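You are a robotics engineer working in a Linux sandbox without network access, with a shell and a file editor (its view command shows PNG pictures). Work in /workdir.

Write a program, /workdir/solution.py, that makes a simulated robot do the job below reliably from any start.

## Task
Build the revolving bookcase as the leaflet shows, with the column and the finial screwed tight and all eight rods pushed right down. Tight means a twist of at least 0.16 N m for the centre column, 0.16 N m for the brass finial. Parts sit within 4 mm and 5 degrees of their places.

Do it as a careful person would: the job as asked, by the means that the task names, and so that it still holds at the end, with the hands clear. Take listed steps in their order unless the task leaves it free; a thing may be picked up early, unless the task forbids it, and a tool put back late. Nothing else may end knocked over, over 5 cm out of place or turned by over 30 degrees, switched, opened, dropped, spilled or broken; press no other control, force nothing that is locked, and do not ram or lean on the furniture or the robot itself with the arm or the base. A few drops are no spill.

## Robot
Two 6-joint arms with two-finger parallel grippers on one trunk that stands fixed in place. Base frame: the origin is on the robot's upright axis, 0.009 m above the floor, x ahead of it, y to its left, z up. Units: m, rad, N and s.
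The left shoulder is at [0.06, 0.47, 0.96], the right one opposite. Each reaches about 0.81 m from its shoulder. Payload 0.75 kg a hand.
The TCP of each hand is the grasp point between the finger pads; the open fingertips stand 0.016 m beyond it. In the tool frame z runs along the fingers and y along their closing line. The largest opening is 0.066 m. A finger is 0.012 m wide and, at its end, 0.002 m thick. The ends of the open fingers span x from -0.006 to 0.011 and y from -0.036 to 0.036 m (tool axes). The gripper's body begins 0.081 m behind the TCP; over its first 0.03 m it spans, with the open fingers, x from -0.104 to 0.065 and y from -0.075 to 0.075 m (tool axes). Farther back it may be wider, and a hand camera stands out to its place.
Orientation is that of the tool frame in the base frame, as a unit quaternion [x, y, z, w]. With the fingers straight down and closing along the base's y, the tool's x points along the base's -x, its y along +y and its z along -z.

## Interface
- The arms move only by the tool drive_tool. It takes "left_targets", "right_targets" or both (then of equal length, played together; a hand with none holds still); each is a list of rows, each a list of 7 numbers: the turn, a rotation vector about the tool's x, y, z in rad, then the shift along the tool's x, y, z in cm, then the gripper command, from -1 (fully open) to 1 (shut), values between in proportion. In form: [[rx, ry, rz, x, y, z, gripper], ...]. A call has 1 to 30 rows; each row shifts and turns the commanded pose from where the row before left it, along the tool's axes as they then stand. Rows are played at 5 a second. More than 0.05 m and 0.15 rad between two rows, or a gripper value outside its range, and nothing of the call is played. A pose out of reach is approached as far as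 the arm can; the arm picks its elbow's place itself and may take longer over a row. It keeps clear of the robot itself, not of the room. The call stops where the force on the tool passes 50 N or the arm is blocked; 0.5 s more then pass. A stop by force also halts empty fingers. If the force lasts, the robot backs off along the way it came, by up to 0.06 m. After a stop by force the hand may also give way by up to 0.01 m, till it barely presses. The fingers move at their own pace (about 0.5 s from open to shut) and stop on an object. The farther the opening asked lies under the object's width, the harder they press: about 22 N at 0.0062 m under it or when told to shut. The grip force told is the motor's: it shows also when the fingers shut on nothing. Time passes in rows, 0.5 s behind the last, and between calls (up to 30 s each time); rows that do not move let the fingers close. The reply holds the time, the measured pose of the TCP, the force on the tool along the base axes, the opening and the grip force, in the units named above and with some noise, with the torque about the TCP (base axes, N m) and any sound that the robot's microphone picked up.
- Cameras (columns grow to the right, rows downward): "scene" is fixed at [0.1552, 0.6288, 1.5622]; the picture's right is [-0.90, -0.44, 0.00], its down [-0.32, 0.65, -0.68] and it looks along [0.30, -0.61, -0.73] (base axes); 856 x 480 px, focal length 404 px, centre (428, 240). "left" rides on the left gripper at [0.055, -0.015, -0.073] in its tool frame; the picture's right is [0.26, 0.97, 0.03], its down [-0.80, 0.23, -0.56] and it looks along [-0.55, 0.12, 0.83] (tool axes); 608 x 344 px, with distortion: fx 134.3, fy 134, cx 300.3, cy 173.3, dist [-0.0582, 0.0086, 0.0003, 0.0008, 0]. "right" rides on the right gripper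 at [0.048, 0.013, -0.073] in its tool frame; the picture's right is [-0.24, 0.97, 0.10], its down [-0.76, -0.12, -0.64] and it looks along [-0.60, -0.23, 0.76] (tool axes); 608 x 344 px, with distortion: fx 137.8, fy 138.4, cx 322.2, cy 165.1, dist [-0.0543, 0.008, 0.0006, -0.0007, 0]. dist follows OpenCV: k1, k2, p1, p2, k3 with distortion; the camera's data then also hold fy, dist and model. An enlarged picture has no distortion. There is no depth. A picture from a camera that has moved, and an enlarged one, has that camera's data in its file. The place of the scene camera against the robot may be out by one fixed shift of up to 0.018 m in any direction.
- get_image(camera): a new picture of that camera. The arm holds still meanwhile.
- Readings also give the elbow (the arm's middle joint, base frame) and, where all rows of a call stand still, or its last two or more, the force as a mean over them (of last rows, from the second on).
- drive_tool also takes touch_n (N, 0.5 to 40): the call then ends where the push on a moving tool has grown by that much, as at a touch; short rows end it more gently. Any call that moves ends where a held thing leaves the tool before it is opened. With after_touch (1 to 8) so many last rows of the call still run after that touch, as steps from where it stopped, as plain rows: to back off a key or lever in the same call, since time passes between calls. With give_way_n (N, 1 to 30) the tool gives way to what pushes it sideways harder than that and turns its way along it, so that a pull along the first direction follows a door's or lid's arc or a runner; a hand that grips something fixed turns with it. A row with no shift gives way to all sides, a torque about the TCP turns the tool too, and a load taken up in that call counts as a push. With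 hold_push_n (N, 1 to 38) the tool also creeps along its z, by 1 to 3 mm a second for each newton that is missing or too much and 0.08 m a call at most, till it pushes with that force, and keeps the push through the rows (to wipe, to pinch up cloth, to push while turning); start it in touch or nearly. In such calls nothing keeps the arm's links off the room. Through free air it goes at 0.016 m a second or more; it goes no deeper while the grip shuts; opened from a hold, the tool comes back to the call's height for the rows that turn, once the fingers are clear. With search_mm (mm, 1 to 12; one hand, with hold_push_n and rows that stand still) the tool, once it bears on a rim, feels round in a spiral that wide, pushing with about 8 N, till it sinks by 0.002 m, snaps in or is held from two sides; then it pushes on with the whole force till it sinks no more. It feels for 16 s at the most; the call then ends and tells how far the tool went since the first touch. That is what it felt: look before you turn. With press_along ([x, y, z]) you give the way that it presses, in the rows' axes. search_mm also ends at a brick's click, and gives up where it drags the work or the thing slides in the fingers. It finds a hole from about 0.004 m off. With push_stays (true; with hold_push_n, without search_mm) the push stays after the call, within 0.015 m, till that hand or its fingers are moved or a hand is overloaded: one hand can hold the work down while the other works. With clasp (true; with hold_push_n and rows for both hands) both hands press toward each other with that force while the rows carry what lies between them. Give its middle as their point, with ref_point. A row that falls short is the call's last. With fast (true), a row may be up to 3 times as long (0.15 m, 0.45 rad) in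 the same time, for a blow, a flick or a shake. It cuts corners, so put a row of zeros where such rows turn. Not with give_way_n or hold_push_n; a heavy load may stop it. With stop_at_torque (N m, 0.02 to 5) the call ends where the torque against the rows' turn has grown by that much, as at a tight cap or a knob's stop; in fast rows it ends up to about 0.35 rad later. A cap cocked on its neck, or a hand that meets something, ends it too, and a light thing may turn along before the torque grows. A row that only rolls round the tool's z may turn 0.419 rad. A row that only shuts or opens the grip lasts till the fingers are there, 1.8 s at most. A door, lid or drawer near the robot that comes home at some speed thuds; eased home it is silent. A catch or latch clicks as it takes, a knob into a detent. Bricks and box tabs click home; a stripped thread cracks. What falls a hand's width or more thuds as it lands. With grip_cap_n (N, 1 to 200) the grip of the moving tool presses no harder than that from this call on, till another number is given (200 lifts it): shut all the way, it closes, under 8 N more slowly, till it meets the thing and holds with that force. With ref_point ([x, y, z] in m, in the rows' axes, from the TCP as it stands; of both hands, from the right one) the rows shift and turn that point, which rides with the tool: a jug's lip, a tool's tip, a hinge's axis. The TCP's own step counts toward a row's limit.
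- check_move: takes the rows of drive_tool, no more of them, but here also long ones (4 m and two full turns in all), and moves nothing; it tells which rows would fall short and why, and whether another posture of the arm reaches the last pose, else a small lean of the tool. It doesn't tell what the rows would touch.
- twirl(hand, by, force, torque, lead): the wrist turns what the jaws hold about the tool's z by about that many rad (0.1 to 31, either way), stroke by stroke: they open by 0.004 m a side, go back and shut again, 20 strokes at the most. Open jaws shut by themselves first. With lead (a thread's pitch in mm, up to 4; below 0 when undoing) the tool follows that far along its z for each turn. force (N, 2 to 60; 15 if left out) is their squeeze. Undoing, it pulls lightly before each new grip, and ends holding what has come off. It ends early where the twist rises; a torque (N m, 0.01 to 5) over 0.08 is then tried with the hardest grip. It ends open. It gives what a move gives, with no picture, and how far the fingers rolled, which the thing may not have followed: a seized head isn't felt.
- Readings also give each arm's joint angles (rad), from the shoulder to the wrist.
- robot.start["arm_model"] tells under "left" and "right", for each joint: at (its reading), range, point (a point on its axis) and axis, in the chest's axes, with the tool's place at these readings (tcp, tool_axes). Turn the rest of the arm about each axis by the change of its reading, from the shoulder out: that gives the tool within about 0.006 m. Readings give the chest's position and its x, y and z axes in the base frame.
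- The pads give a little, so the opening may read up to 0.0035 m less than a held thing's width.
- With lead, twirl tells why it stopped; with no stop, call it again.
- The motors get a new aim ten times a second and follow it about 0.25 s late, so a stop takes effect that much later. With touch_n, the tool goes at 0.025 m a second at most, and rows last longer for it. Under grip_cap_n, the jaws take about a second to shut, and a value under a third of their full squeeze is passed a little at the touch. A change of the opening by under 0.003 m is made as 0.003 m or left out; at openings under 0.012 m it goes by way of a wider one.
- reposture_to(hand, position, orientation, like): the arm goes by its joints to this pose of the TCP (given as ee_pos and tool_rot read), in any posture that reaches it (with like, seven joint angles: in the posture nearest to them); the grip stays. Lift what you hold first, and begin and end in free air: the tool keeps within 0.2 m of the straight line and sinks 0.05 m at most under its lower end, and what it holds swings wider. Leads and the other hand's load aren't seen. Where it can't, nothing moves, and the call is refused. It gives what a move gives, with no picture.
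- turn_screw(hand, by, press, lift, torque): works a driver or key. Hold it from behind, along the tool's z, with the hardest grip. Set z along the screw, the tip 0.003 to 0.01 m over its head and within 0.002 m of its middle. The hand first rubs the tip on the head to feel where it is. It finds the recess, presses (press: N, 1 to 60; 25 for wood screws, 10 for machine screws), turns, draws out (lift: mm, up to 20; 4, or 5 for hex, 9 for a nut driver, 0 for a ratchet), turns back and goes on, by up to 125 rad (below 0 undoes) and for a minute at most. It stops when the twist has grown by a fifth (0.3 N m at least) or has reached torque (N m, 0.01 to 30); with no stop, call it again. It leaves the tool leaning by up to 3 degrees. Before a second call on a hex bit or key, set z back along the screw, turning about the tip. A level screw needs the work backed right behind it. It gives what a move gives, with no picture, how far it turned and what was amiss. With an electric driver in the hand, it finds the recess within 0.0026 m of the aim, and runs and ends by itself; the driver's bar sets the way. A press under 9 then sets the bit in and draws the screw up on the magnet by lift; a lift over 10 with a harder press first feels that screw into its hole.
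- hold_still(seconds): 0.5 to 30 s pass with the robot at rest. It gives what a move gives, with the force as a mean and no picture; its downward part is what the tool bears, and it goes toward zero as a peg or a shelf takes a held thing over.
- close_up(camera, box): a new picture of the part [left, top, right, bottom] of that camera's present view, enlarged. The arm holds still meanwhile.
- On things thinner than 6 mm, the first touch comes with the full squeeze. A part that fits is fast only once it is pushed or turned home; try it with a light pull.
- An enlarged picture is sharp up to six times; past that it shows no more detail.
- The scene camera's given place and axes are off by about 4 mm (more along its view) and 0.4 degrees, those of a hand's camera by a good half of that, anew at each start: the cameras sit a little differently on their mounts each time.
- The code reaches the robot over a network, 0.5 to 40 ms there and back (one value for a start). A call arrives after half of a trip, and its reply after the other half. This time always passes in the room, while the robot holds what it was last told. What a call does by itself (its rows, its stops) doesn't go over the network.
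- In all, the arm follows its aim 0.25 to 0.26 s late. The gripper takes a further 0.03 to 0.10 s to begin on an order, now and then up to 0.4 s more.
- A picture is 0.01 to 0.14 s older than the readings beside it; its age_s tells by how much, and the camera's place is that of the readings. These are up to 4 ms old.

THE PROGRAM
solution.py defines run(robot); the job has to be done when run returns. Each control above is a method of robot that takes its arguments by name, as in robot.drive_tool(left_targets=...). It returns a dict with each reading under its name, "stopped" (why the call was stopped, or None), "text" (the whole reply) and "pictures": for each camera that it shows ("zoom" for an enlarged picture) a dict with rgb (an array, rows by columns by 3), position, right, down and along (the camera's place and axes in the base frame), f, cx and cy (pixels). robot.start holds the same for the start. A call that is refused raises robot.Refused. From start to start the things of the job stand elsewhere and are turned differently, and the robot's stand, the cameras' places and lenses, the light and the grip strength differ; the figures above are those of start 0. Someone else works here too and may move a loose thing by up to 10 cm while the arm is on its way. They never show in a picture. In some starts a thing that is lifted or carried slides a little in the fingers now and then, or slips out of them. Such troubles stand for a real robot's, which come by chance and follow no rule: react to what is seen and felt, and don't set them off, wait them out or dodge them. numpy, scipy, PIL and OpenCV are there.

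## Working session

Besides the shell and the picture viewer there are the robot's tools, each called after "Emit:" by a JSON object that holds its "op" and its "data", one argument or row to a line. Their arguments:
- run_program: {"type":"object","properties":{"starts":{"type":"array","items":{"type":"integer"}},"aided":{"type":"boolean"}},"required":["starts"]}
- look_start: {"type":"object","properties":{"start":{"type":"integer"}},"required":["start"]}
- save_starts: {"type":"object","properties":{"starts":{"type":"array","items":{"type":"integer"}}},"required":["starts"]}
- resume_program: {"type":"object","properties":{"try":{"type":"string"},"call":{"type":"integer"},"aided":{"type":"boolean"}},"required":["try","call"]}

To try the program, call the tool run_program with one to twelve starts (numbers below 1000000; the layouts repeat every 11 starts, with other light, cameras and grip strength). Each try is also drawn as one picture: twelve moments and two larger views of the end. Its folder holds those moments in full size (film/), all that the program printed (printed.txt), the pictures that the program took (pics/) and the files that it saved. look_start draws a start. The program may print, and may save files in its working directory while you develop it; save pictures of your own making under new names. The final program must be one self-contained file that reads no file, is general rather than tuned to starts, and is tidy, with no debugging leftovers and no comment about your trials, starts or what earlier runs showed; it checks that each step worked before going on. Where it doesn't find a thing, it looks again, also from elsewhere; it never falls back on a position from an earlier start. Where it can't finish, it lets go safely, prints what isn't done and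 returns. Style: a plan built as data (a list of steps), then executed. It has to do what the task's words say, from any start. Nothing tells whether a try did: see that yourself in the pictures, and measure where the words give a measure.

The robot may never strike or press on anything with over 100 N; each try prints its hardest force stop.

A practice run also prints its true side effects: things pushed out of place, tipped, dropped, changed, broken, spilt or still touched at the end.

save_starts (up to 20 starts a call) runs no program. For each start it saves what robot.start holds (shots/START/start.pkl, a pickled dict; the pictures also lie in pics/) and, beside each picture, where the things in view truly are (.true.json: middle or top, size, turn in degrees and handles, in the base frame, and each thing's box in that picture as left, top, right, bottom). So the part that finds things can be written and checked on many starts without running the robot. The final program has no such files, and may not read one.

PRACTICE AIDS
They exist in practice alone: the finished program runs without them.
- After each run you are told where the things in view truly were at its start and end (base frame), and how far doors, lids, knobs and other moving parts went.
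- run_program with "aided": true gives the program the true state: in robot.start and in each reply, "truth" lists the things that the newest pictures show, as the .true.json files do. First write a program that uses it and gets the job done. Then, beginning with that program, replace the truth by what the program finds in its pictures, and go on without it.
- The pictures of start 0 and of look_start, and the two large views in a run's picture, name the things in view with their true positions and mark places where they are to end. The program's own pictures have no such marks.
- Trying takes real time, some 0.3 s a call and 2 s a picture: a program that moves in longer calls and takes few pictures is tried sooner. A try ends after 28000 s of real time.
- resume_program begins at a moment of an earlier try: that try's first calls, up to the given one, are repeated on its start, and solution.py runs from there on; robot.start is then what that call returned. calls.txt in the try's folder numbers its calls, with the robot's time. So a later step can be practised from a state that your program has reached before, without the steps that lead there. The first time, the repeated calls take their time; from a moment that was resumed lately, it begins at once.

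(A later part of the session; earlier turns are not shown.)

```bash
cd /workdir && du -sh runs 2>/dev/null | tail -1; ls -d runs/040* ; for d in runs/040_start*; do echo "== $d"; grep -E "STEP|SETB|BUG|DROP" $d/log.txt 2>/dev/null | tail -3 | cut -c1-200; done; wc -l src/*.py
```

```text
19G	runs
runs/040_start298
runs/040_start396
runs/040_start397
runs/040_start398
runs/040_start399
runs/040_start400
runs/040_start401
runs/040_start402
runs/040_start403
runs/040_start404
runs/040_start405
runs/040_start406
== runs/040_start298
[1306] STEP 19 rod 6 pushed down t 1930 cpu 73
[1429] STEP 20 rod 7 pushed down t 2081 cpu 78
[1512] STEP 21 finial screwed tight t 2182 cpu 80
== runs/040_start396
[1345] STEP 19 rod 6 pushed down t 1978 cpu 67
[1426] STEP 20 rod 7 pushed down t 2081 cpu 70
[1543] STEP 21 finial screwed tight t 2236 cpu 74
== runs/040_start397
[1477] STEP 19 rod 6 pushed down t 2139 cpu 66
[1548] STEP 20 rod 7 pushed down t 2227 cpu 69
[1659] STEP 21 finial screwed tight t 2373 cpu 74
== runs/040_start398
[1443] STEP 19 rod 6 pushed down t 2158 cpu 76
[1522] STEP 20 rod 7 pushed down t 2252 cpu 79
[1626] STEP 21 finial screwed tight t 2398 cpu 83
== runs/040_start399
[1481] STEP 18 rod 5 pushed down t 2254 cpu 111
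[1656] STEP 19 rod 6 pushed down t 2509 cpu 129
[1730] STEP 20 rod 7 pushed down t 2594 cpu 132
== runs/040_start400
[1374] STEP 19 rod 6 pushed down t 1997 cpu 66
[1457] STEP 20 rod 7 pushed down t 2092 cpu 69
[1581] STEP 21 finial screwed tight t 2241 cpu 73
== runs/040_start401
[1606] STEP 16 rod 3 pushed down t 2166 cpu 79
[1719] STEP 17 rod 4 pushed down t 2310 cpu 83
[1807] STEP 18 rod 5 pushed down t 2418 cpu 86
== runs/040_start402
[1434] STEP 19 rod 6 pushed down t 2097 cpu 73
[1507] STEP 20 rod 7 pushed down t 2177 cpu 76
[1615] STEP 21 finial screwed tight t 2318 cpu 80
== runs/040_start403
[1327] STEP 19 rod 6 pushed down t 2000 cpu 78
[1426] STEP 20 rod 7 pushed down t 2105 cpu 82
[1527] STEP 21 finial screwed tight t 2247 cpu 86
== runs/040_start404
[1445] STEP 19 rod 6 pushed down t 2111 cpu 71
[1523] STEP 20 rod 7 pushed down t 2201 cpu 74
[1637] STEP 21 finial screwed tight t 2344 cpu 78
== runs/040_start405
[1423] STEP 19 rod 6 pushed down t 2096 cpu 74
[1509] STEP 20 rod 7 pushed down t 2198 cpu 76
[1628] STEP 21 finial screwed tight t 2347 cpu 81
== runs/040_start406
[283] SETBACK the ring is not as it was in the fingers sight <- set_down <- make_room <- act
[285] STEP 3 make room t 537 cpu 64
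[290] SETBACK the ring is not as it was in the fingers sight <- set_down <- make_room <- act
   105 src/a_geom.py
   239 src/b_shapes.py
   199 src/b_tree.py
   289 src/c_vision.py
    78 src/d_kin.py
   219 src/e_arm.py
   198 src/f_scene.py
   160 src/g_plan.py
   523 src/h_hands.py
   449 src/i_job.py
  2459 total
```

```bash
cd /workdir && for d in runs/040_start*; do echo "== $d"; grep -E "SETB|BUG|DROP" $d/log.txt 2>/dev/null | head -8 | cut -c1-200; tail -1 $d/log.txt | cut -c1-160; stat -c %y $d/log.txt; done
```

```text
== runs/040_start298
[1631]   press [0.  0.8] moved [-0.6 -1.   0.2] F [-1.9  0.3 -2.8] twist 0.02
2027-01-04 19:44:59.300685842 +0000
== runs/040_start396
[1653]    obs right finial 0.93 (0.93 n25 s0.3) [-0.1 -0.   0. ] [-0.  0. -0.]
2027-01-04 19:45:07.636686194 +0000
== runs/040_start397
[1728]   glide left [ 354.5   41.6 1011.8] miss [-0.3 -1.8  0.2] [-0.1  0.1 -0.1] F [ 4.1 -6.   1.8] w 53.5 
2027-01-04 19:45:07.272360312 +0000
== runs/040_start398
[864] SETBACK the top is not where it was confirm <- seize <- take <- fetch <- fetch_for <- stack <- stack_board <- act
[1171] SETBACK stopped in row 9 (right hand): the held thing left the tool; the commanded pose is now the measured one send <- follow <- _f <- glide <- settle <- take <- fetch <- fetch_for <- thread_r
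[1713]   press [0.  0.8] moved [ 0.1 -0.1  0.1] F [  0.3   0.9 -11.4] twist 0.03
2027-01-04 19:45:01.827742308 +0000
== runs/040_start399
[1399] SETBACK stopped in row 8 (right hand): the held thing left the tool; the commanded pose is now the measured one send <- follow <- _f <- travel <- bring <- thread_rod <- insert_rod <- act
[1815]    obs left rod 0.97 (0.97 n95 s0.9) [ 0.   0.7 -0.2] [ 0.2 -0.   0. ]
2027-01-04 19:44:52.916685573 +0000
== runs/040_start400
[1680]   press [0.  0.8] moved [-0.4  0.2 -0.2] F [ 0.3 -1.   2.6] twist 0.05
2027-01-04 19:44:58.166265289 +0000
== runs/040_start401
[900] SETBACK the partition is not where it was confirm <- seize <- take <- fetch <- fetch_for <- slot_partition <- act
[1378] SETBACK the top does not go down lower <- seat <- stack <- stack_board <- act
[1848]    obs left rod 0.47 (0.47 n48 s1.7) (0.46 n48 s0.9) [0. 0. 0.] [0. 0. 0.]
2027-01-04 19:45:05.132686088 +0000
== runs/040_start402
[1673]   press [5.  0.8] moved [ 0.1  0.  -0.1] F [-0.3 -1.   4. ] twist 0.04
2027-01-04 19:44:56.296685716 +0000
== runs/040_start403
[810] SETBACK no free path travel <- bring <- seat <- stack <- stack_board <- act
[1714]   jaws left 30.6 moved [-0.3 -0.   0.1] F [ 3.2 -5.7  1.6]
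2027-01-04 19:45:03.813237948 +0000
== runs/040_start404
[1776]   press [0.  0.8] moved [-0.3 -0.   0.2] F [ -1.8   1.6 -10.3] twist 0.04
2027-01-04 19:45:07.686898349 +0000
== runs/040_start405
[188] SETBACK the ring is not where it was confirm <- seize <- take <- fetch <- make_room <- act
[1729]   press [0.  0.8] moved [-0.2 -0.3 -0.1] F [ 1.7 -4.8 -8.5] twist 0.06
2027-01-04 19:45:04.063926257 +0000
== runs/040_start406
[241] SETBACK the ring is not as it was in the fingers sight <- take <- fetch <- make_room <- act
[248] SETBACK the ring is not as it was in the fingers sight <- set_down <- make_room <- act
[255] SETBACK the ring is not as it was in the fingers sight <- set_down <- make_room <- act
[262] SETBACK the ring is not as it was in the fingers sight <- set_down <- make_room <- act
[269] SETBACK the ring is not as it was in the fingers sight <- set_down <- make_room <- act
[276] SETBACK the ring is not as it was in the fingers sight <- set_down <- make_room <- act
[283] SETBACK the ring is not as it was in the fingers sight <- set_down <- make_room <- act
[290] SETBACK the ring is not as it was in the fingers sight <- set_down <- make_room <- act
[306] END t 576 cpu 69
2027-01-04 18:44:44.568251794 +0000
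```

```bash
cd /workdir && cat src/c_vision.py src/f_scene.py
```

```text
# ---------------------------------------------------------------- pictures and edges

TRUSTED, FOUND = 0.55, 0.62


def ramp(value, zero, one):
    return np.clip((value - zero) / (one - zero), 0, 1)


def tones(rgb):
    """Log brightness, redness (red over green) and yellowness (green over blue)."""
    logs = np.log(rgb + np.float32(8))
    return np.log(rgb.mean(-1) + np.float32(8)), logs[..., 0] - logs[..., 1], logs[..., 1] - logs[..., 2]


def likeness(material, bright, red, yellow):
    """How well tones suit a material, from 0 to 1."""
    if material == RED:
        return ramp(red, 0.1, 0.24) * ramp(red - 0.8 * yellow, -0.06, 0.08)
    if material == OAK:
        return ramp(red + yellow, 0.2, 0.42) * ramp(red - yellow, 0.3, 0.12)
    if material == BRASS:
        return ramp(yellow, 0.22, 0.5) * ramp(yellow - red, 0.08, 0.3)
    if material == POLISHED:
        return ramp(red + yellow, 0.1, 0.35)
    if material == PINE:
        return ramp(red + yellow, 0.15, 0.32) * ramp(red - yellow, 0.12, 0.0)
    if material == IRON:
        return ramp(red, 0.12, 0.04) * ramp(yellow, 0.35, 0.2)
    return ramp(np.abs(red) + np.abs(yellow), 0.6, 0.3) if material == STEEL else 0.8


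def contrast(materials, kinds, inner, outer):
    """Scores from 0 to 1 how well pairs of tones, in one row for each edge sample, suit the two sides of its edge."""
    score = np.zeros(inner.shape[1:], np.float32)
    for material in np.unique(materials):
        rows = materials == material
        within, beyond = inner[:, rows], outer[:, rows]
        shade, redder, yellower = within - beyond
        tint = np.hypot(redder, 0.7 * yellower)
        if material == IRON:
            outline = 0.6 * np.maximum(-shade, 0.4 * shade) + 1.5 * tint
        elif material in (STEEL, POLISHED, GLARE):
            outline = np.hypot(0.6 * shade, tint)
        else:
            outline = np.hypot(0.2 * shade, tint) * (1 - 0.7 * likeness(material, *beyond))
        strength = np.choose(kinds[rows], [outline, np.hypot(0.35 * shade, tint), np.hypot(0.8 * shade, tint), 0.4 * np.maximum(shade, 0)])
        score[rows] = likeness(material, *within) * strength ** 2 / (strength ** 2 + 0.13 ** 2)
    return score


def colour_cast(rgb):
    """The gains that make the picture's greyish parts grey."""
    pixels = cv2.resize(rgb, None, fx=0.25, fy=0.25, interpolation=cv2.INTER_AREA).reshape(-1, 3).astype(np.float32)
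    bright, red, yellow = tones(pixels)
    usable = (bright > np.log(40)) & (bright < np.log(190))
    centre = np.zeros(2)
    for width in (0.25, 0.15, 0.1, 0.07):
        near = usable & (np.hypot(red - centre[0], yellow - centre[1]) < width)
        if near.sum() > 50:
            centre = np.array([np.median(red[near]), np.median(yellow[near])])
    return np.exp([-centre[0], 0, centre[1]]).astype(np.float32)


class View:
    """An undistorted picture and the estimated pose of its camera."""

    def __init__(self, picture, camera):
        self.rgb = cv2.GaussianBlur(picture["rgb"].astype(np.float32), (0, 0), 0.7) * camera.gains
        self.f, self.centre = float(picture["f"]), np.array([picture["cx"], picture["cy"]], float) - 0.5
        self.size = np.array(self.rgb.shape[1::-1])
        self.frame, self.camera = camera.frame, camera
        self.blurred = {1: self.rgb}

    def project(self, points):
        local = apply(inverse(self.frame), points)
        return self.f * local[..., :2] / np.maximum(local[..., 2:], 1e-3) + self.centre

    def rays(self, pixels):
        flat = (np.asarray(pixels, float) - self.centre) / self.f
        return unit(np.concatenate([flat, np.ones_like(flat[..., :1])], -1) @ self.frame[:3, :3].T)

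    def shows(self, pixels, margin=2):
        return ((pixels > margin) & (pixels < self.size - 1 - margin)).all(-1)

    def sample(self, pixels, coarse=1):
        if coarse not in self.blurred:
            self.blurred[coarse] = cv2.GaussianBlur(self.rgb, (0, 0), 0.55 * coarse)
        grid = pixels.reshape(len(pixels), -1, 2).astype(np.float32)
        out = cv2.remap(self.blurred[coarse], grid, None, cv2.INTER_LINEAR, borderMode=cv2.BORDER_REPLICATE)
        return out.reshape(*pixels.shape[:-1], 3)


def cast_rays(eye, rays, bodies):
    """The distance and the material at which each ray first meets one of the bodies."""
    reach, material = np.full(len(rays), np.inf), np.full(len(rays), -1)
    for body in bodies:
        middle, radius = body.ball()
        near = np.flatnonzero(norm(middle - eye) ** 2 - (rays @ (middle - eye)) ** 2 < radius ** 2)
        for shape in body.shapes if len(near) else ():
            distance, found = shape.hit(body.local(eye), rays[near] @ body.frame[:3, :3] / (body.size * MM))
            first = distance < reach[near]
            reach[near[first]], material[near[first]] = distance[first], found[first]
    return reach, material


class Edges:
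    """The edges of a body that a view should show, and how well the picture bears them out nearby."""

    def __init__(self, view, body, others, spacing=6.0):
        eye = view.frame[:3, 3]
        corners = body.corners()
        distance = max(norm(corners.mean(0) - eye), 0.05)
        step = min(spacing * distance / view.f, np.ptp(corners, axis=0).max() / 12) / MM
        shapes = body.shapes + MARKS.get(body.kind, [])
        rows = np.concatenate([np.zeros((0, 11))] + [row for shape in shapes for row in shape.edges(body.local(eye), step)])
        rows = rows[view.shows(view.project(body.at(rows[:, :3])), 4)]
        points = body.at(rows[:, :3])
        pixels = view.project(points)
        along = unit(view.project(body.at(rows[:, :3] + 0.1 * rows[:, 3:6])) - pixels)
        across = along[:, ::-1] * [1, -1]
        outward = view.project(body.at(rows[:, :3] + 0.1 * rows[:, 6:9])) - pixels
        across *= np.where((across * outward).sum(1) < 0, -1, 1)[:, None]
        depth = np.linalg.norm(points - eye, axis=1)
        beside = view.rays(pixels + 2 * across)
        own, behind = cast_rays(eye, beside, [body])
        foreign, backdrop = cast_rays(eye, beside, others)
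        front = np.minimum(cast_rays(eye, unit(points - eye), [body])[0] + 4 * MM,
                           cast_rays(eye, view.rays(pixels - 2 * across), others)[0])
        backdrop = np.where(own < foreign, behind, backdrop)
        kind = np.select([rows[:, 9] != OUTLINE, backdrop == rows[:, 10], np.isin([backdrop, rows[:, 10]], WOODS).all(0)],
                         [rows[:, 9], CREASE, OVERLAP], OUTLINE)
        seen = np.flatnonzero((front > depth - 2 * MM) & (foreign > depth - 3 * MM - 6 * depth / view.f))
        cells = np.c_[pixels // (0.5 * step * MM * view.f / distance), across.round()]
        seen = np.sort(seen[np.unique(cells[seen], axis=0, return_index=True)[1]])
        self.view = view
        self.points, self.pixels, self.across = points[seen], pixels[seen], across[seen]
        self.kind, self.material = kind[seen].astype(int), rows[seen, 10]

    def __len__(self):
        return len(self.points)

    def thinned(self, count):
        """A few of the edge samples, spread over the outline."""
        rows = np.flatnonzero(self.kind == self.kind.min())
        rows = rows[np.linspace(0, len(rows) - 1, count).astype(int)]
        few = copy.copy(self)
        few.points, few.across, few.kind, few.material = self.points[rows], self.across[rows], self.kind[rows], self.material[rows]
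        return few

    def jacobian(self, origin):
        """Pixels that each edge moves outward per shift, turn about the origin and growth of the body."""
        local = apply(inverse(self.view.frame), self.points)
        slope = np.c_[self.across, -(self.across * local[:, :2]).sum(1) / local[:, 2]] * self.view.f / local[:, 2:]
        slope, lever = slope @ self.view.frame[:3, :3].T, self.points - origin
        return np.c_[slope, np.cross(lever, slope), (lever * slope).sum(1)]

    def scan(self, reach):
        """Scores every offset, up to reach pixels across each edge, as the edge's true place."""
        coarse = int(np.clip(np.ceil(reach / 28), 1, 6))
        half = int(np.ceil(reach / coarse))
        offsets = np.arange(-half - 3, half + 4) * coarse
        along = self.across[:, ::-1] * [1, -1]
        line = self.pixels[:, None] + offsets[:, None] * self.across[:, None]
        strips = self.view.sample(line[:, None] + (np.array([-1.5, 0, 1.5]) * coarse)[:, None, None] * along[:, None, None], coarse)
        rgb = strips.mean(1)
        tone, middle = np.array(tones(rgb)), np.s_[:, 3:-3]
        score = contrast(self.material, self.kind[:, None], tone[..., 1:-5], tone[..., 5:-1])
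        slope = np.linalg.norm(rgb[:, 2:] - rgb[:, :-2], axis=-1)
        sideways = np.linalg.norm(strips[:, 2] - strips[:, 0], axis=-1)[middle] / 1.5
        score *= ramp(sideways / (slope[:, 2:-2] + 3), 1.0, 0.5) * self.view.shows(line[middle])
        self.offsets, self.score, self.slope, self.coarse = offsets[3:-3], score, slope[:, 1:-1], coarse

    def match(self, width):
        """The best offset within about width pixels for each edge sample, and its score."""
        before, here, after = self.slope[:, :-2], self.slope[:, 1:-1], self.slope[:, 2:]
        score = self.score * ((here >= before) & (here >= after))
        best = (score * np.exp(-0.5 * (self.offsets / width) ** 2)).argmax(1)
        pick = np.arange(len(best)), best
        bend = np.minimum(before[pick] + after[pick] - 2 * here[pick], -1e-6)
        return self.offsets[best] + self.coarse * np.clip(0.5 * (before[pick] - after[pick]) / bend, -0.5, 0.5), score[pick]


class Fit:
    """Fits a body to a view, within the given covariance of its shift, turn and growth against the camera."""

    def __init__(self, view, body, others, covariance):
        self.view, self.body, self.others = view, body, others
        values, vectors = np.linalg.eigh(covariance)
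        self.root = vectors * np.sqrt(np.maximum(values, 1e-14))
        self.guess = np.zeros(7)
        self.information, self.gradient = np.zeros((7, 7)), np.zeros(7)
        self.support, self.count = 0.0, 0
        spread = self.search()
        if spread:
            for width in np.geomspace(max(spread, 2.5), 1.5, 4) + body.play * view.f / norm(body.place - view.frame[:3, 3]):
                self.refine(width)
        self.found = self.placed()
        self.surprise = norm(self.guess)

    @property
    def sound(self):
        """Whether enough edges were found; it takes more of them to tip a body."""
        needed = TRUSTED + 0.2 * ramp(norm(self.found.axis - self.body.axis), 1 * DEG, 2.5 * DEG)
        return self.count >= 14 and self.support >= needed and self.surprise <= 6

    def placed(self):
        step = self.root @ self.guess
        return self.body.twin(nudged(self.body.frame, step[:6]), step[6])

    def search(self):
        """Narrows down the pose by sampling; returns the pixels of doubt that are left, or 0 if nothing shows."""
        edges = Edges(self.view, self.body, self.others, 9.0)
        if len(edges) < 6:
            return 0
        moves = edges.jacobian(self.body.place) @ self.root
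        doubt = np.percentile(np.linalg.norm(moves, axis=1), 90)
        edges.scan(np.clip(3.5 * doubt, 6, 160))
        random = np.random.default_rng(0)
        mean, root = np.zeros(7), 1.3 * np.eye(7)
        for blur in np.geomspace(max(0.5 * doubt, 1.5), max(0.06 * doubt, 1.2), 6) / edges.coarse:
            score = cv2.GaussianBlur(cv2.dilate(edges.score, np.ones((1, int(blur) * 2 + 1))), (int(blur) * 4 + 3, 1), 0.7 * blur)
            trials = mean + random.standard_normal((500, 7)) @ root.T
            index = np.rint((moves @ trials.T - edges.offsets[0]) / edges.coarse).astype(int)
            total = np.take_along_axis(score, index.clip(0, score.shape[1] - 1), 1).mean(0) - 0.004 * (trials ** 2).sum(1)
            best = trials[np.argsort(-total)[:40]]
            mean, root = best[:20].mean(0), np.linalg.cholesky(1.3 * np.cov(best.T) + 1e-6 * np.eye(7))
        self.guess = best[0]
        return max(0.12 * doubt, 2.0)

    def refine(self, width):
        body = self.placed()
        edges = Edges(self.view, body, self.others)
        self.count = len(edges)
        if not self.count:
            self.support = 0.0
            return
        edges.scan(2.5 * width)
        offsets, score = edges.match(width)
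        jacobian = edges.jacobian(body.place)
        # How thick a rod looks depends on what it mirrors, so its swell must not count toward its distance.
        mean = 0.9 * (body.kind == "rod") * score / (score.sum() + 1e-6)
        swell = mean @ offsets
        offsets, jacobian = offsets - swell, jacobian - mean @ jacobian
        moves, step = jacobian @ self.root, np.zeros(7)
        trust = np.where((edges.kind == CREASE) | (edges.material == STEEL), 0.3, 1.0)
        for _ in range(4):
            weight = trust * score / (1 + ((offsets - moves @ step) / (0.6 * width)) ** 2) ** 2
            step = np.linalg.solve(moves.T @ (moves * weight[:, None]) + np.eye(7), moves.T @ (weight * offsets) - self.guess)
        self.guess = self.guess + step
        rest = offsets - moves @ step
        self.information, self.gradient = jacobian.T @ (jacobian * weight[:, None]), jacobian.T @ (weight * rest)
        slack = 1.0 + (0.25 * MM + body.play) * self.view.f / norm(edges.points.mean(0) - self.view.frame[:3, 3])
        self.support = np.average((np.abs(rest + 0.5 * swell) < slack) * ramp(score, 0.1, 0.35), weights=trust)


class Sweep:
    """Tries a body at many places in a view, heeding only the edges that the known bodies neither hide nor explain."""

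    def __init__(self, view, known):
        grid = np.stack(np.meshgrid(*(np.arange(0, count, 2) for count in view.size)), -1)
        reach, material = cast_rays(view.frame[:3, 3], view.rays(grid.reshape(-1, 2)), known)
        reach = np.minimum(reach, 9).reshape(grid.shape[:2]).astype(np.float32)
        reach *= cv2.morphologyEx(reach, cv2.MORPH_GRADIENT, np.ones((3, 3))) < 25 * MM
        self.view, self.layers = view, np.dstack([reach, material.reshape(reach.shape).astype(np.float32)])

    def best(self, body, shifts, step):
        """The best score of the body at any of the shifts, which are a step apart, and the pose that gets it."""
        view, eye = self.view, self.view.frame[:3, 3]
        body, shifts = body.twin(shifted(body.frame, shifts.mean(0))), shifts - shifts.mean(0)
        middle, radius = body.ball()
        zoom = view.f / norm(middle - eye)
        edges = Edges(view, body, [], 0.5 * radius * zoom)
        if len(edges) < 10:
            return 0.0, body.frame
        for some, keep in ((edges.thinned(16), 60), (edges, 1)):
            points = some.points[:, None] + shifts
            pixels = view.project(points)
            reach, backdrop = cv2.split(cv2.remap(self.layers, pixels.astype(np.float32) / 2, None, cv2.INTER_NEAREST))
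            across = max(0.7 * step * zoom, 1.5) * some.across[:, None]
            inner, outer = (np.array(tones(view.sample(pixels + side * across))) for side in (-1, 1))
            kinds = np.where(backdrop == some.material[:, None], CREASE, some.kind[:, None])
            score = contrast(np.where(some.material == POLISHED, BRASS, some.material), kinds, inner, outer)
            shown = reach > np.linalg.norm(points - eye, axis=-1) - 6 * MM
            score = np.average(score * shown, 0, np.where(some.kind < CREASE, 1, 0.1))
            shifts = shifts[np.argsort(-score)[:keep]]
        return score.max(), shifted(body.frame, shifts[0])


# ---------------------------------------------------------------- what is where

WORK_AREA = np.array([[0.19, -0.66], [0.71, 0.58]])
FINE_GRID = np.stack(np.meshgrid(np.arange(0.17, 0.72, 0.004), np.arange(-0.8, 0.8, 0.004), [0]), -1)[:, :, 0]
SLID = spread([12, 12, 0.3], [0, 0, 6])
SYMMETRY = {"shelf": 90, "top": 90, "rack": 180, "stand": 180, "partition": 180}
TUMBLES = {"ring": (30, (25, 90)), "finial": (20, (25, 90, 115)), "column": (12, (45, 70, 90, 110, 135)),
           "rod": (4, (40, 70, 89, 110, 140)), "partition": (10, range(0, 91, 15)),
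           "shelf": (10, (10, 20, 30, 45, 60)), "top": (10, (10, 20, 30, 45, 60))}


def stance_of(part, axes):
    """The frame with the given axes at which a part has its middle over the origin and its lowest point level with it."""
    turned = part.twin(pose(axes=axes))
    return pose(-level(turned.ball()[0]) - turned.corners()[:, 2].min() * EZ, axes)


def stances(part, fallen):
    """The ways a part may rest. One that has fallen may also lie or lean: its tumbles are a step of yaw and some tilts."""
    step, tilts = TUMBLES[part.kind] if fallen else (12, [90] * (part.kind == "column"))
    sides = [0, 90] if part.kind == "partition" else [0]
    yaws = range(0, SYMMETRY.get(part.kind, part.kind != "rod"), 10)
    angles = {*itertools.product(yaws, [0], [0]), *itertools.product(range(0, 360, step), tilts, sides)}
    return [stance_of(part, axes) for axes in Rotation.from_euler("ZXY", sorted(angles), degrees=True).as_matrix()]


def grown(mask, cells):
    return cv2.dilate(mask.astype(np.uint8), cv2.getStructuringElement(cv2.MORPH_ELLIPSE, (2 * cells + 1,) * 2)) > 0


def within(outline):
    """The cells of the fine grid that lie among some points."""
    hull = ConvexHull(outline[:, :2]).equations
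    return (FINE_GRID[..., :2] @ hull[:, :2].T + hull[:, 2]).max(-1) < 0


class Scene:
    """The estimate of the arms, the cameras and the parts, and the ways of looking at them."""

    def __init__(self, robot):
        self.robot, self.belief, self.parts = robot, Belief(), []
        self.arms = [Arm(robot, name, self.belief) for name in ("left", "right")]
        picture = robot.start["pictures"]["scene"]
        self.camera = self.belief.add(Camera("scene", picture, picture_frame(picture)), spread(10, 0.4))
        self.table = self.belief.add(Node(pose([0, 0, 0.738])), spread([0, 0, 8], 0))
        self.plinth, self.mapped = Body("plinth"), np.zeros(FINE_GRID.shape[:2], bool)

    @property
    def height(self):
        return self.table.place[2]

    def other(self, arm):
        return self.arms[arm is self.arms[0]]

    def every(self, kind):
        return [part for part in self.parts if part.kind == kind]

    def the(self, kind):
        return self.every(kind)[0]

    def put(self, part, parent, frame, deviations, about=None):
        part.size = self.belief.size
        self.belief.put(part, parent, frame, deviations, about)
        if part not in self.parts:
            self.parts.append(part)

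    def rest(self, part, frame, deviations):
        """Notes that a part rests on the table."""
        corners = part.twin(frame).corners()
        self.put(part, self.table, shifted(frame, (self.height - corners[:, 2].min()) * EZ), deviations, pose(corners.mean(0)))

    def screens(self, camera, *without):
        """All that may stand between a camera and a part."""
        robot = [body for arm in self.arms for body in arm.bodies()[:3 if camera is arm.camera else None]]
        return [part for part in self.parts if part not in without] + robot + [self.plinth]

    def view(self, camera, points, margin=10 * MM):
        """A close-up of some points, or None if they are out of the camera's sight."""
        box = camera.box(points, margin)
        if box is None:
            return None
        try:
            picture = self.robot.close_up(camera=camera.name, box=box)["pictures"]["zoom"]
        except self.robot.Refused:
            return None
        for arm in self.arms:
            if camera is arm.camera:
                arm.read_pose(picture_frame(picture) @ inverse(arm.mount))
        return View(picture, camera)

    def fit(self, view, part):
        return Fit(view, part, self.screens(view.camera, part), self.belief.sighting(part, view.camera)[1])

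    def observe(self, view, part, leeway=None):
        """Updates a part from a view, and returns the share of its edges that were found; None if it is hidden.

        The leeway (node, deviations, frame) tells what may have moved if the part is not where it was."""
        fit, before = view and self.fit(view, part), self.belief.covariance.copy()
        if not fit or fit.count < 14:
            return None
        if leeway and (fit.support < 0.75 or fit.surprise > 5):
            self.belief.loosen(*leeway)
            wider = self.fit(view, part)
            margin = max(0.12, 12 / max(wider.count, 1)) if fit.surprise < 5 else -0.02
            if wider.count >= 14 and wider.support > max(fit.support + margin, TRUSTED):
                fit = wider
            if not (fit is wider and fit.sound):
                self.belief.covariance = before
        if not fit.sound:
            return min(fit.support, TRUSTED - 0.01) if fit.count >= 30 else None
        self.belief.absorb(fit)
        return fit.support

    def look(self, camera, part, leeway=None):
        doubt = self.belief.doubt(part, camera, part.place)[:3].max()
        return self.observe(self.view(camera, part.corners(), 15 * MM + 2.5 * doubt), part, leeway)

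    def tiles(self, camera, area=WORK_AREA):
        """Close-ups that cover an area, each with the middles of the cells that it shows."""
        counts = np.ceil(np.ptp(area, axis=0) / 0.262).astype(int)
        xs, ys = (low + (np.arange(count) + 0.5) * (high - low) / count for low, high, count in zip(*area, counts))
        rows = [np.array([[x, y, self.height] for x in xs]) for y in ys]
        corners = np.array([[x, y, z] for x in (-0.15, 0.15) for y in (-0.22, 0.22) for z in (0, 0.12)])
        views = [(self.view(camera, (cells[:, None] + corners).reshape(-1, 3)), cells) for cells in rows]
        return [(view, cells) for view, cells in views if view]

    def resting_places(self, cell, step, supports):
        """A grid of points on the table around the middle of a cell, and on top of the supports there."""
        ticks, sky = np.arange(-0.135, 0.135, step), cell + 50 * EZ
        spots = cell + np.stack(np.meshgrid(ticks, ticks, [0]), -1).reshape(-1, 3)
        rise = 50 - cast_rays(sky, unit(spots - sky), supports)[0]
        return np.r_[spots, spots[rise > 0] + np.outer(rise[rise > 0], EZ)]

    def unease(self, body, others):
        """From 0 up, how far a body cuts into the table or the others, or lacks their support under its middle."""
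        points = skin_of(body, body.frame)
        clear = np.minimum(gaps(points[:, None], 0, others), points[:, 2] - self.height)
        props = (points[clear < max(clear.min(), 0) + 12 * MM] - body.ball()[0]) @ ANY_TURN[:, :3, 0].T
        return ramp(abs(clear.min() - 2.5 * MM), 6.5 * MM, 14.5 * MM) + ramp(-props.max(0).min(), 20 * MM, 50 * MM)

    def search(self, sought, tiles, without, fallen=False):
        """The fits of a body that rests anywhere in the tiles, each borne out by a close-up; the likeliest comes first."""
        step = np.clip(0.07 * sought.ball()[1], 3 * MM, {"stand": 6, "rod": 4}.get(sought.kind, 10) * MM)
        supports = [part for part in self.parts + [self.plinth] if fallen and part not in without]
        growth = 0.008 + np.sqrt(self.belief.covariance[0, 0])
        bodies, hits = [sought.twin(stance) for stance in stances(sought, fallen)], []
        for view, cells in tiles:
            sweep = Sweep(view, self.screens(view.camera, *without))
            for spots in (self.resting_places(cell, step, supports) for cell in cells):
                hits += [(*sweep.best(body, spots, step), view) for body in bodies]

        def refit(view, frame, reach, sway):
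            part = sought.twin(frame)
            root = np.diag(np.r_[np.zeros(6), growth])
            root[:6, :6] = twists(pose(part.ball()[0]), part.place) * (spread(reach + 2, sway) if fallen else spread([reach, reach, 0.5], [0, 0, 5]))
            return Fit(view, part, self.screens(view.camera, *without), root @ root.T)

        def merit(fit):
            return fit.support - (0.3 * self.unease(fit.found, supports) if fallen else 0)

        rough = [(score, refit(view, frame, step / MM, 5)) for score, frame, view in sorted(hits, key=lambda hit: -hit[0])[:30 if fallen else 10]]
        rough = [fit for score, fit in sorted(rough, key=lambda pair: -pair[0] - merit(pair[1])) if fit.count >= 20]
        close = []
        for fit in rough[:10 if fallen else 5]:
            if merit(fit) > max(0.35, merit(rough[0]) - 0.2) and all(norm(fit.found.place - c.body.place) > 0.012 for c in close):
                view = self.view(fit.view.camera, fit.found.corners(), 15 * MM)
                close += [max((refit(view, fit.found.frame, reach, reach) for reach in (1, 3, 5)), key=merit)] if view else []
        return sorted((fit for fit in close if fit.support > FOUND and fit.count >= 30), key=merit, reverse=True)

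    def map_table(self, camera):
        """Maps what a camera shows of the plain and unbroken surface on which the parts lie."""
        grid, eye = FINE_GRID + self.height * EZ, camera.place
        view = self.view(camera, grid.reshape(-1, 3)[::37])
        tone = np.stack(tones(cv2.GaussianBlur(view.sample(view.project(grid)), (0, 0), 0.8)), -1)
        amid, shown = within(np.concatenate([part.corners() for part in self.parts])), view.shows(view.project(grid))
        hidden = grown(np.isfinite(cast_rays(eye, unit(grid - eye).reshape(-1, 3), self.screens(camera))[0]).reshape(amid.shape), 3)
        if not (amid & shown & ~hidden).any():
            return
        plain = (np.abs(tone - np.median(tone[amid & shown & ~hidden], 0)) < [0.6, 0.1, 0.12]).all(-1) & shown
        smooth = (cv2.morphologyEx(tone, cv2.MORPH_GRADIENT, np.ones((3, 3))) < [0.13, 0.05, 0.06]).all(-1)
        patches = cv2.connectedComponents((~grown(hidden | ~plain | ~smooth, 2)).astype(np.uint8), connectivity=4)[1]
        wide = np.isin(patches, patches[~grown(patches == 0, 9)])
        surface = grown(np.isin(patches, patches[~grown(~amid, 5) | grown(amid, 14) & wide]) & (patches > 0), 2)
        self.mapped |= within(grid[surface | amid]) & (surface | amid | plain & ~hidden | grown(hidden, 2) & grown(amid, 8))

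    def free_stops(self, part, axes=np.eye(3)):
        """Frames at which a part can rest on the mapped table, clear of the others, with the given axes turned any way."""
        surface, gap = np.uint8(~grown(~self.mapped, 2)), (15 if part.kind in ("shelf", "top") else 37) * MM
        others, stops = [other for other in self.parts if other is not part], []
        for stance in ANY_TURN @ stance_of(part, axes):
            points = skin_of(part, stance)
            shadow = cv2.fillConvexPoly(np.zeros((91, 91), np.uint8), cv2.convexHull(np.int32(45.5 + points[:, :2] / 0.004)), 1)
            inside = cv2.erode(surface, shadow, borderValue=0) & (FINE_GRID[..., 0] + points[:, 0].min() - gap > 0.185)
            spots = FINE_GRID[::5, ::5][inside[::5, ::5] > 0] + self.height * EZ
            stops.append(shifted(stance, spots[gaps(spots[:, None] + points, 0, others) > gap]))
        return np.concatenate(stops)
```

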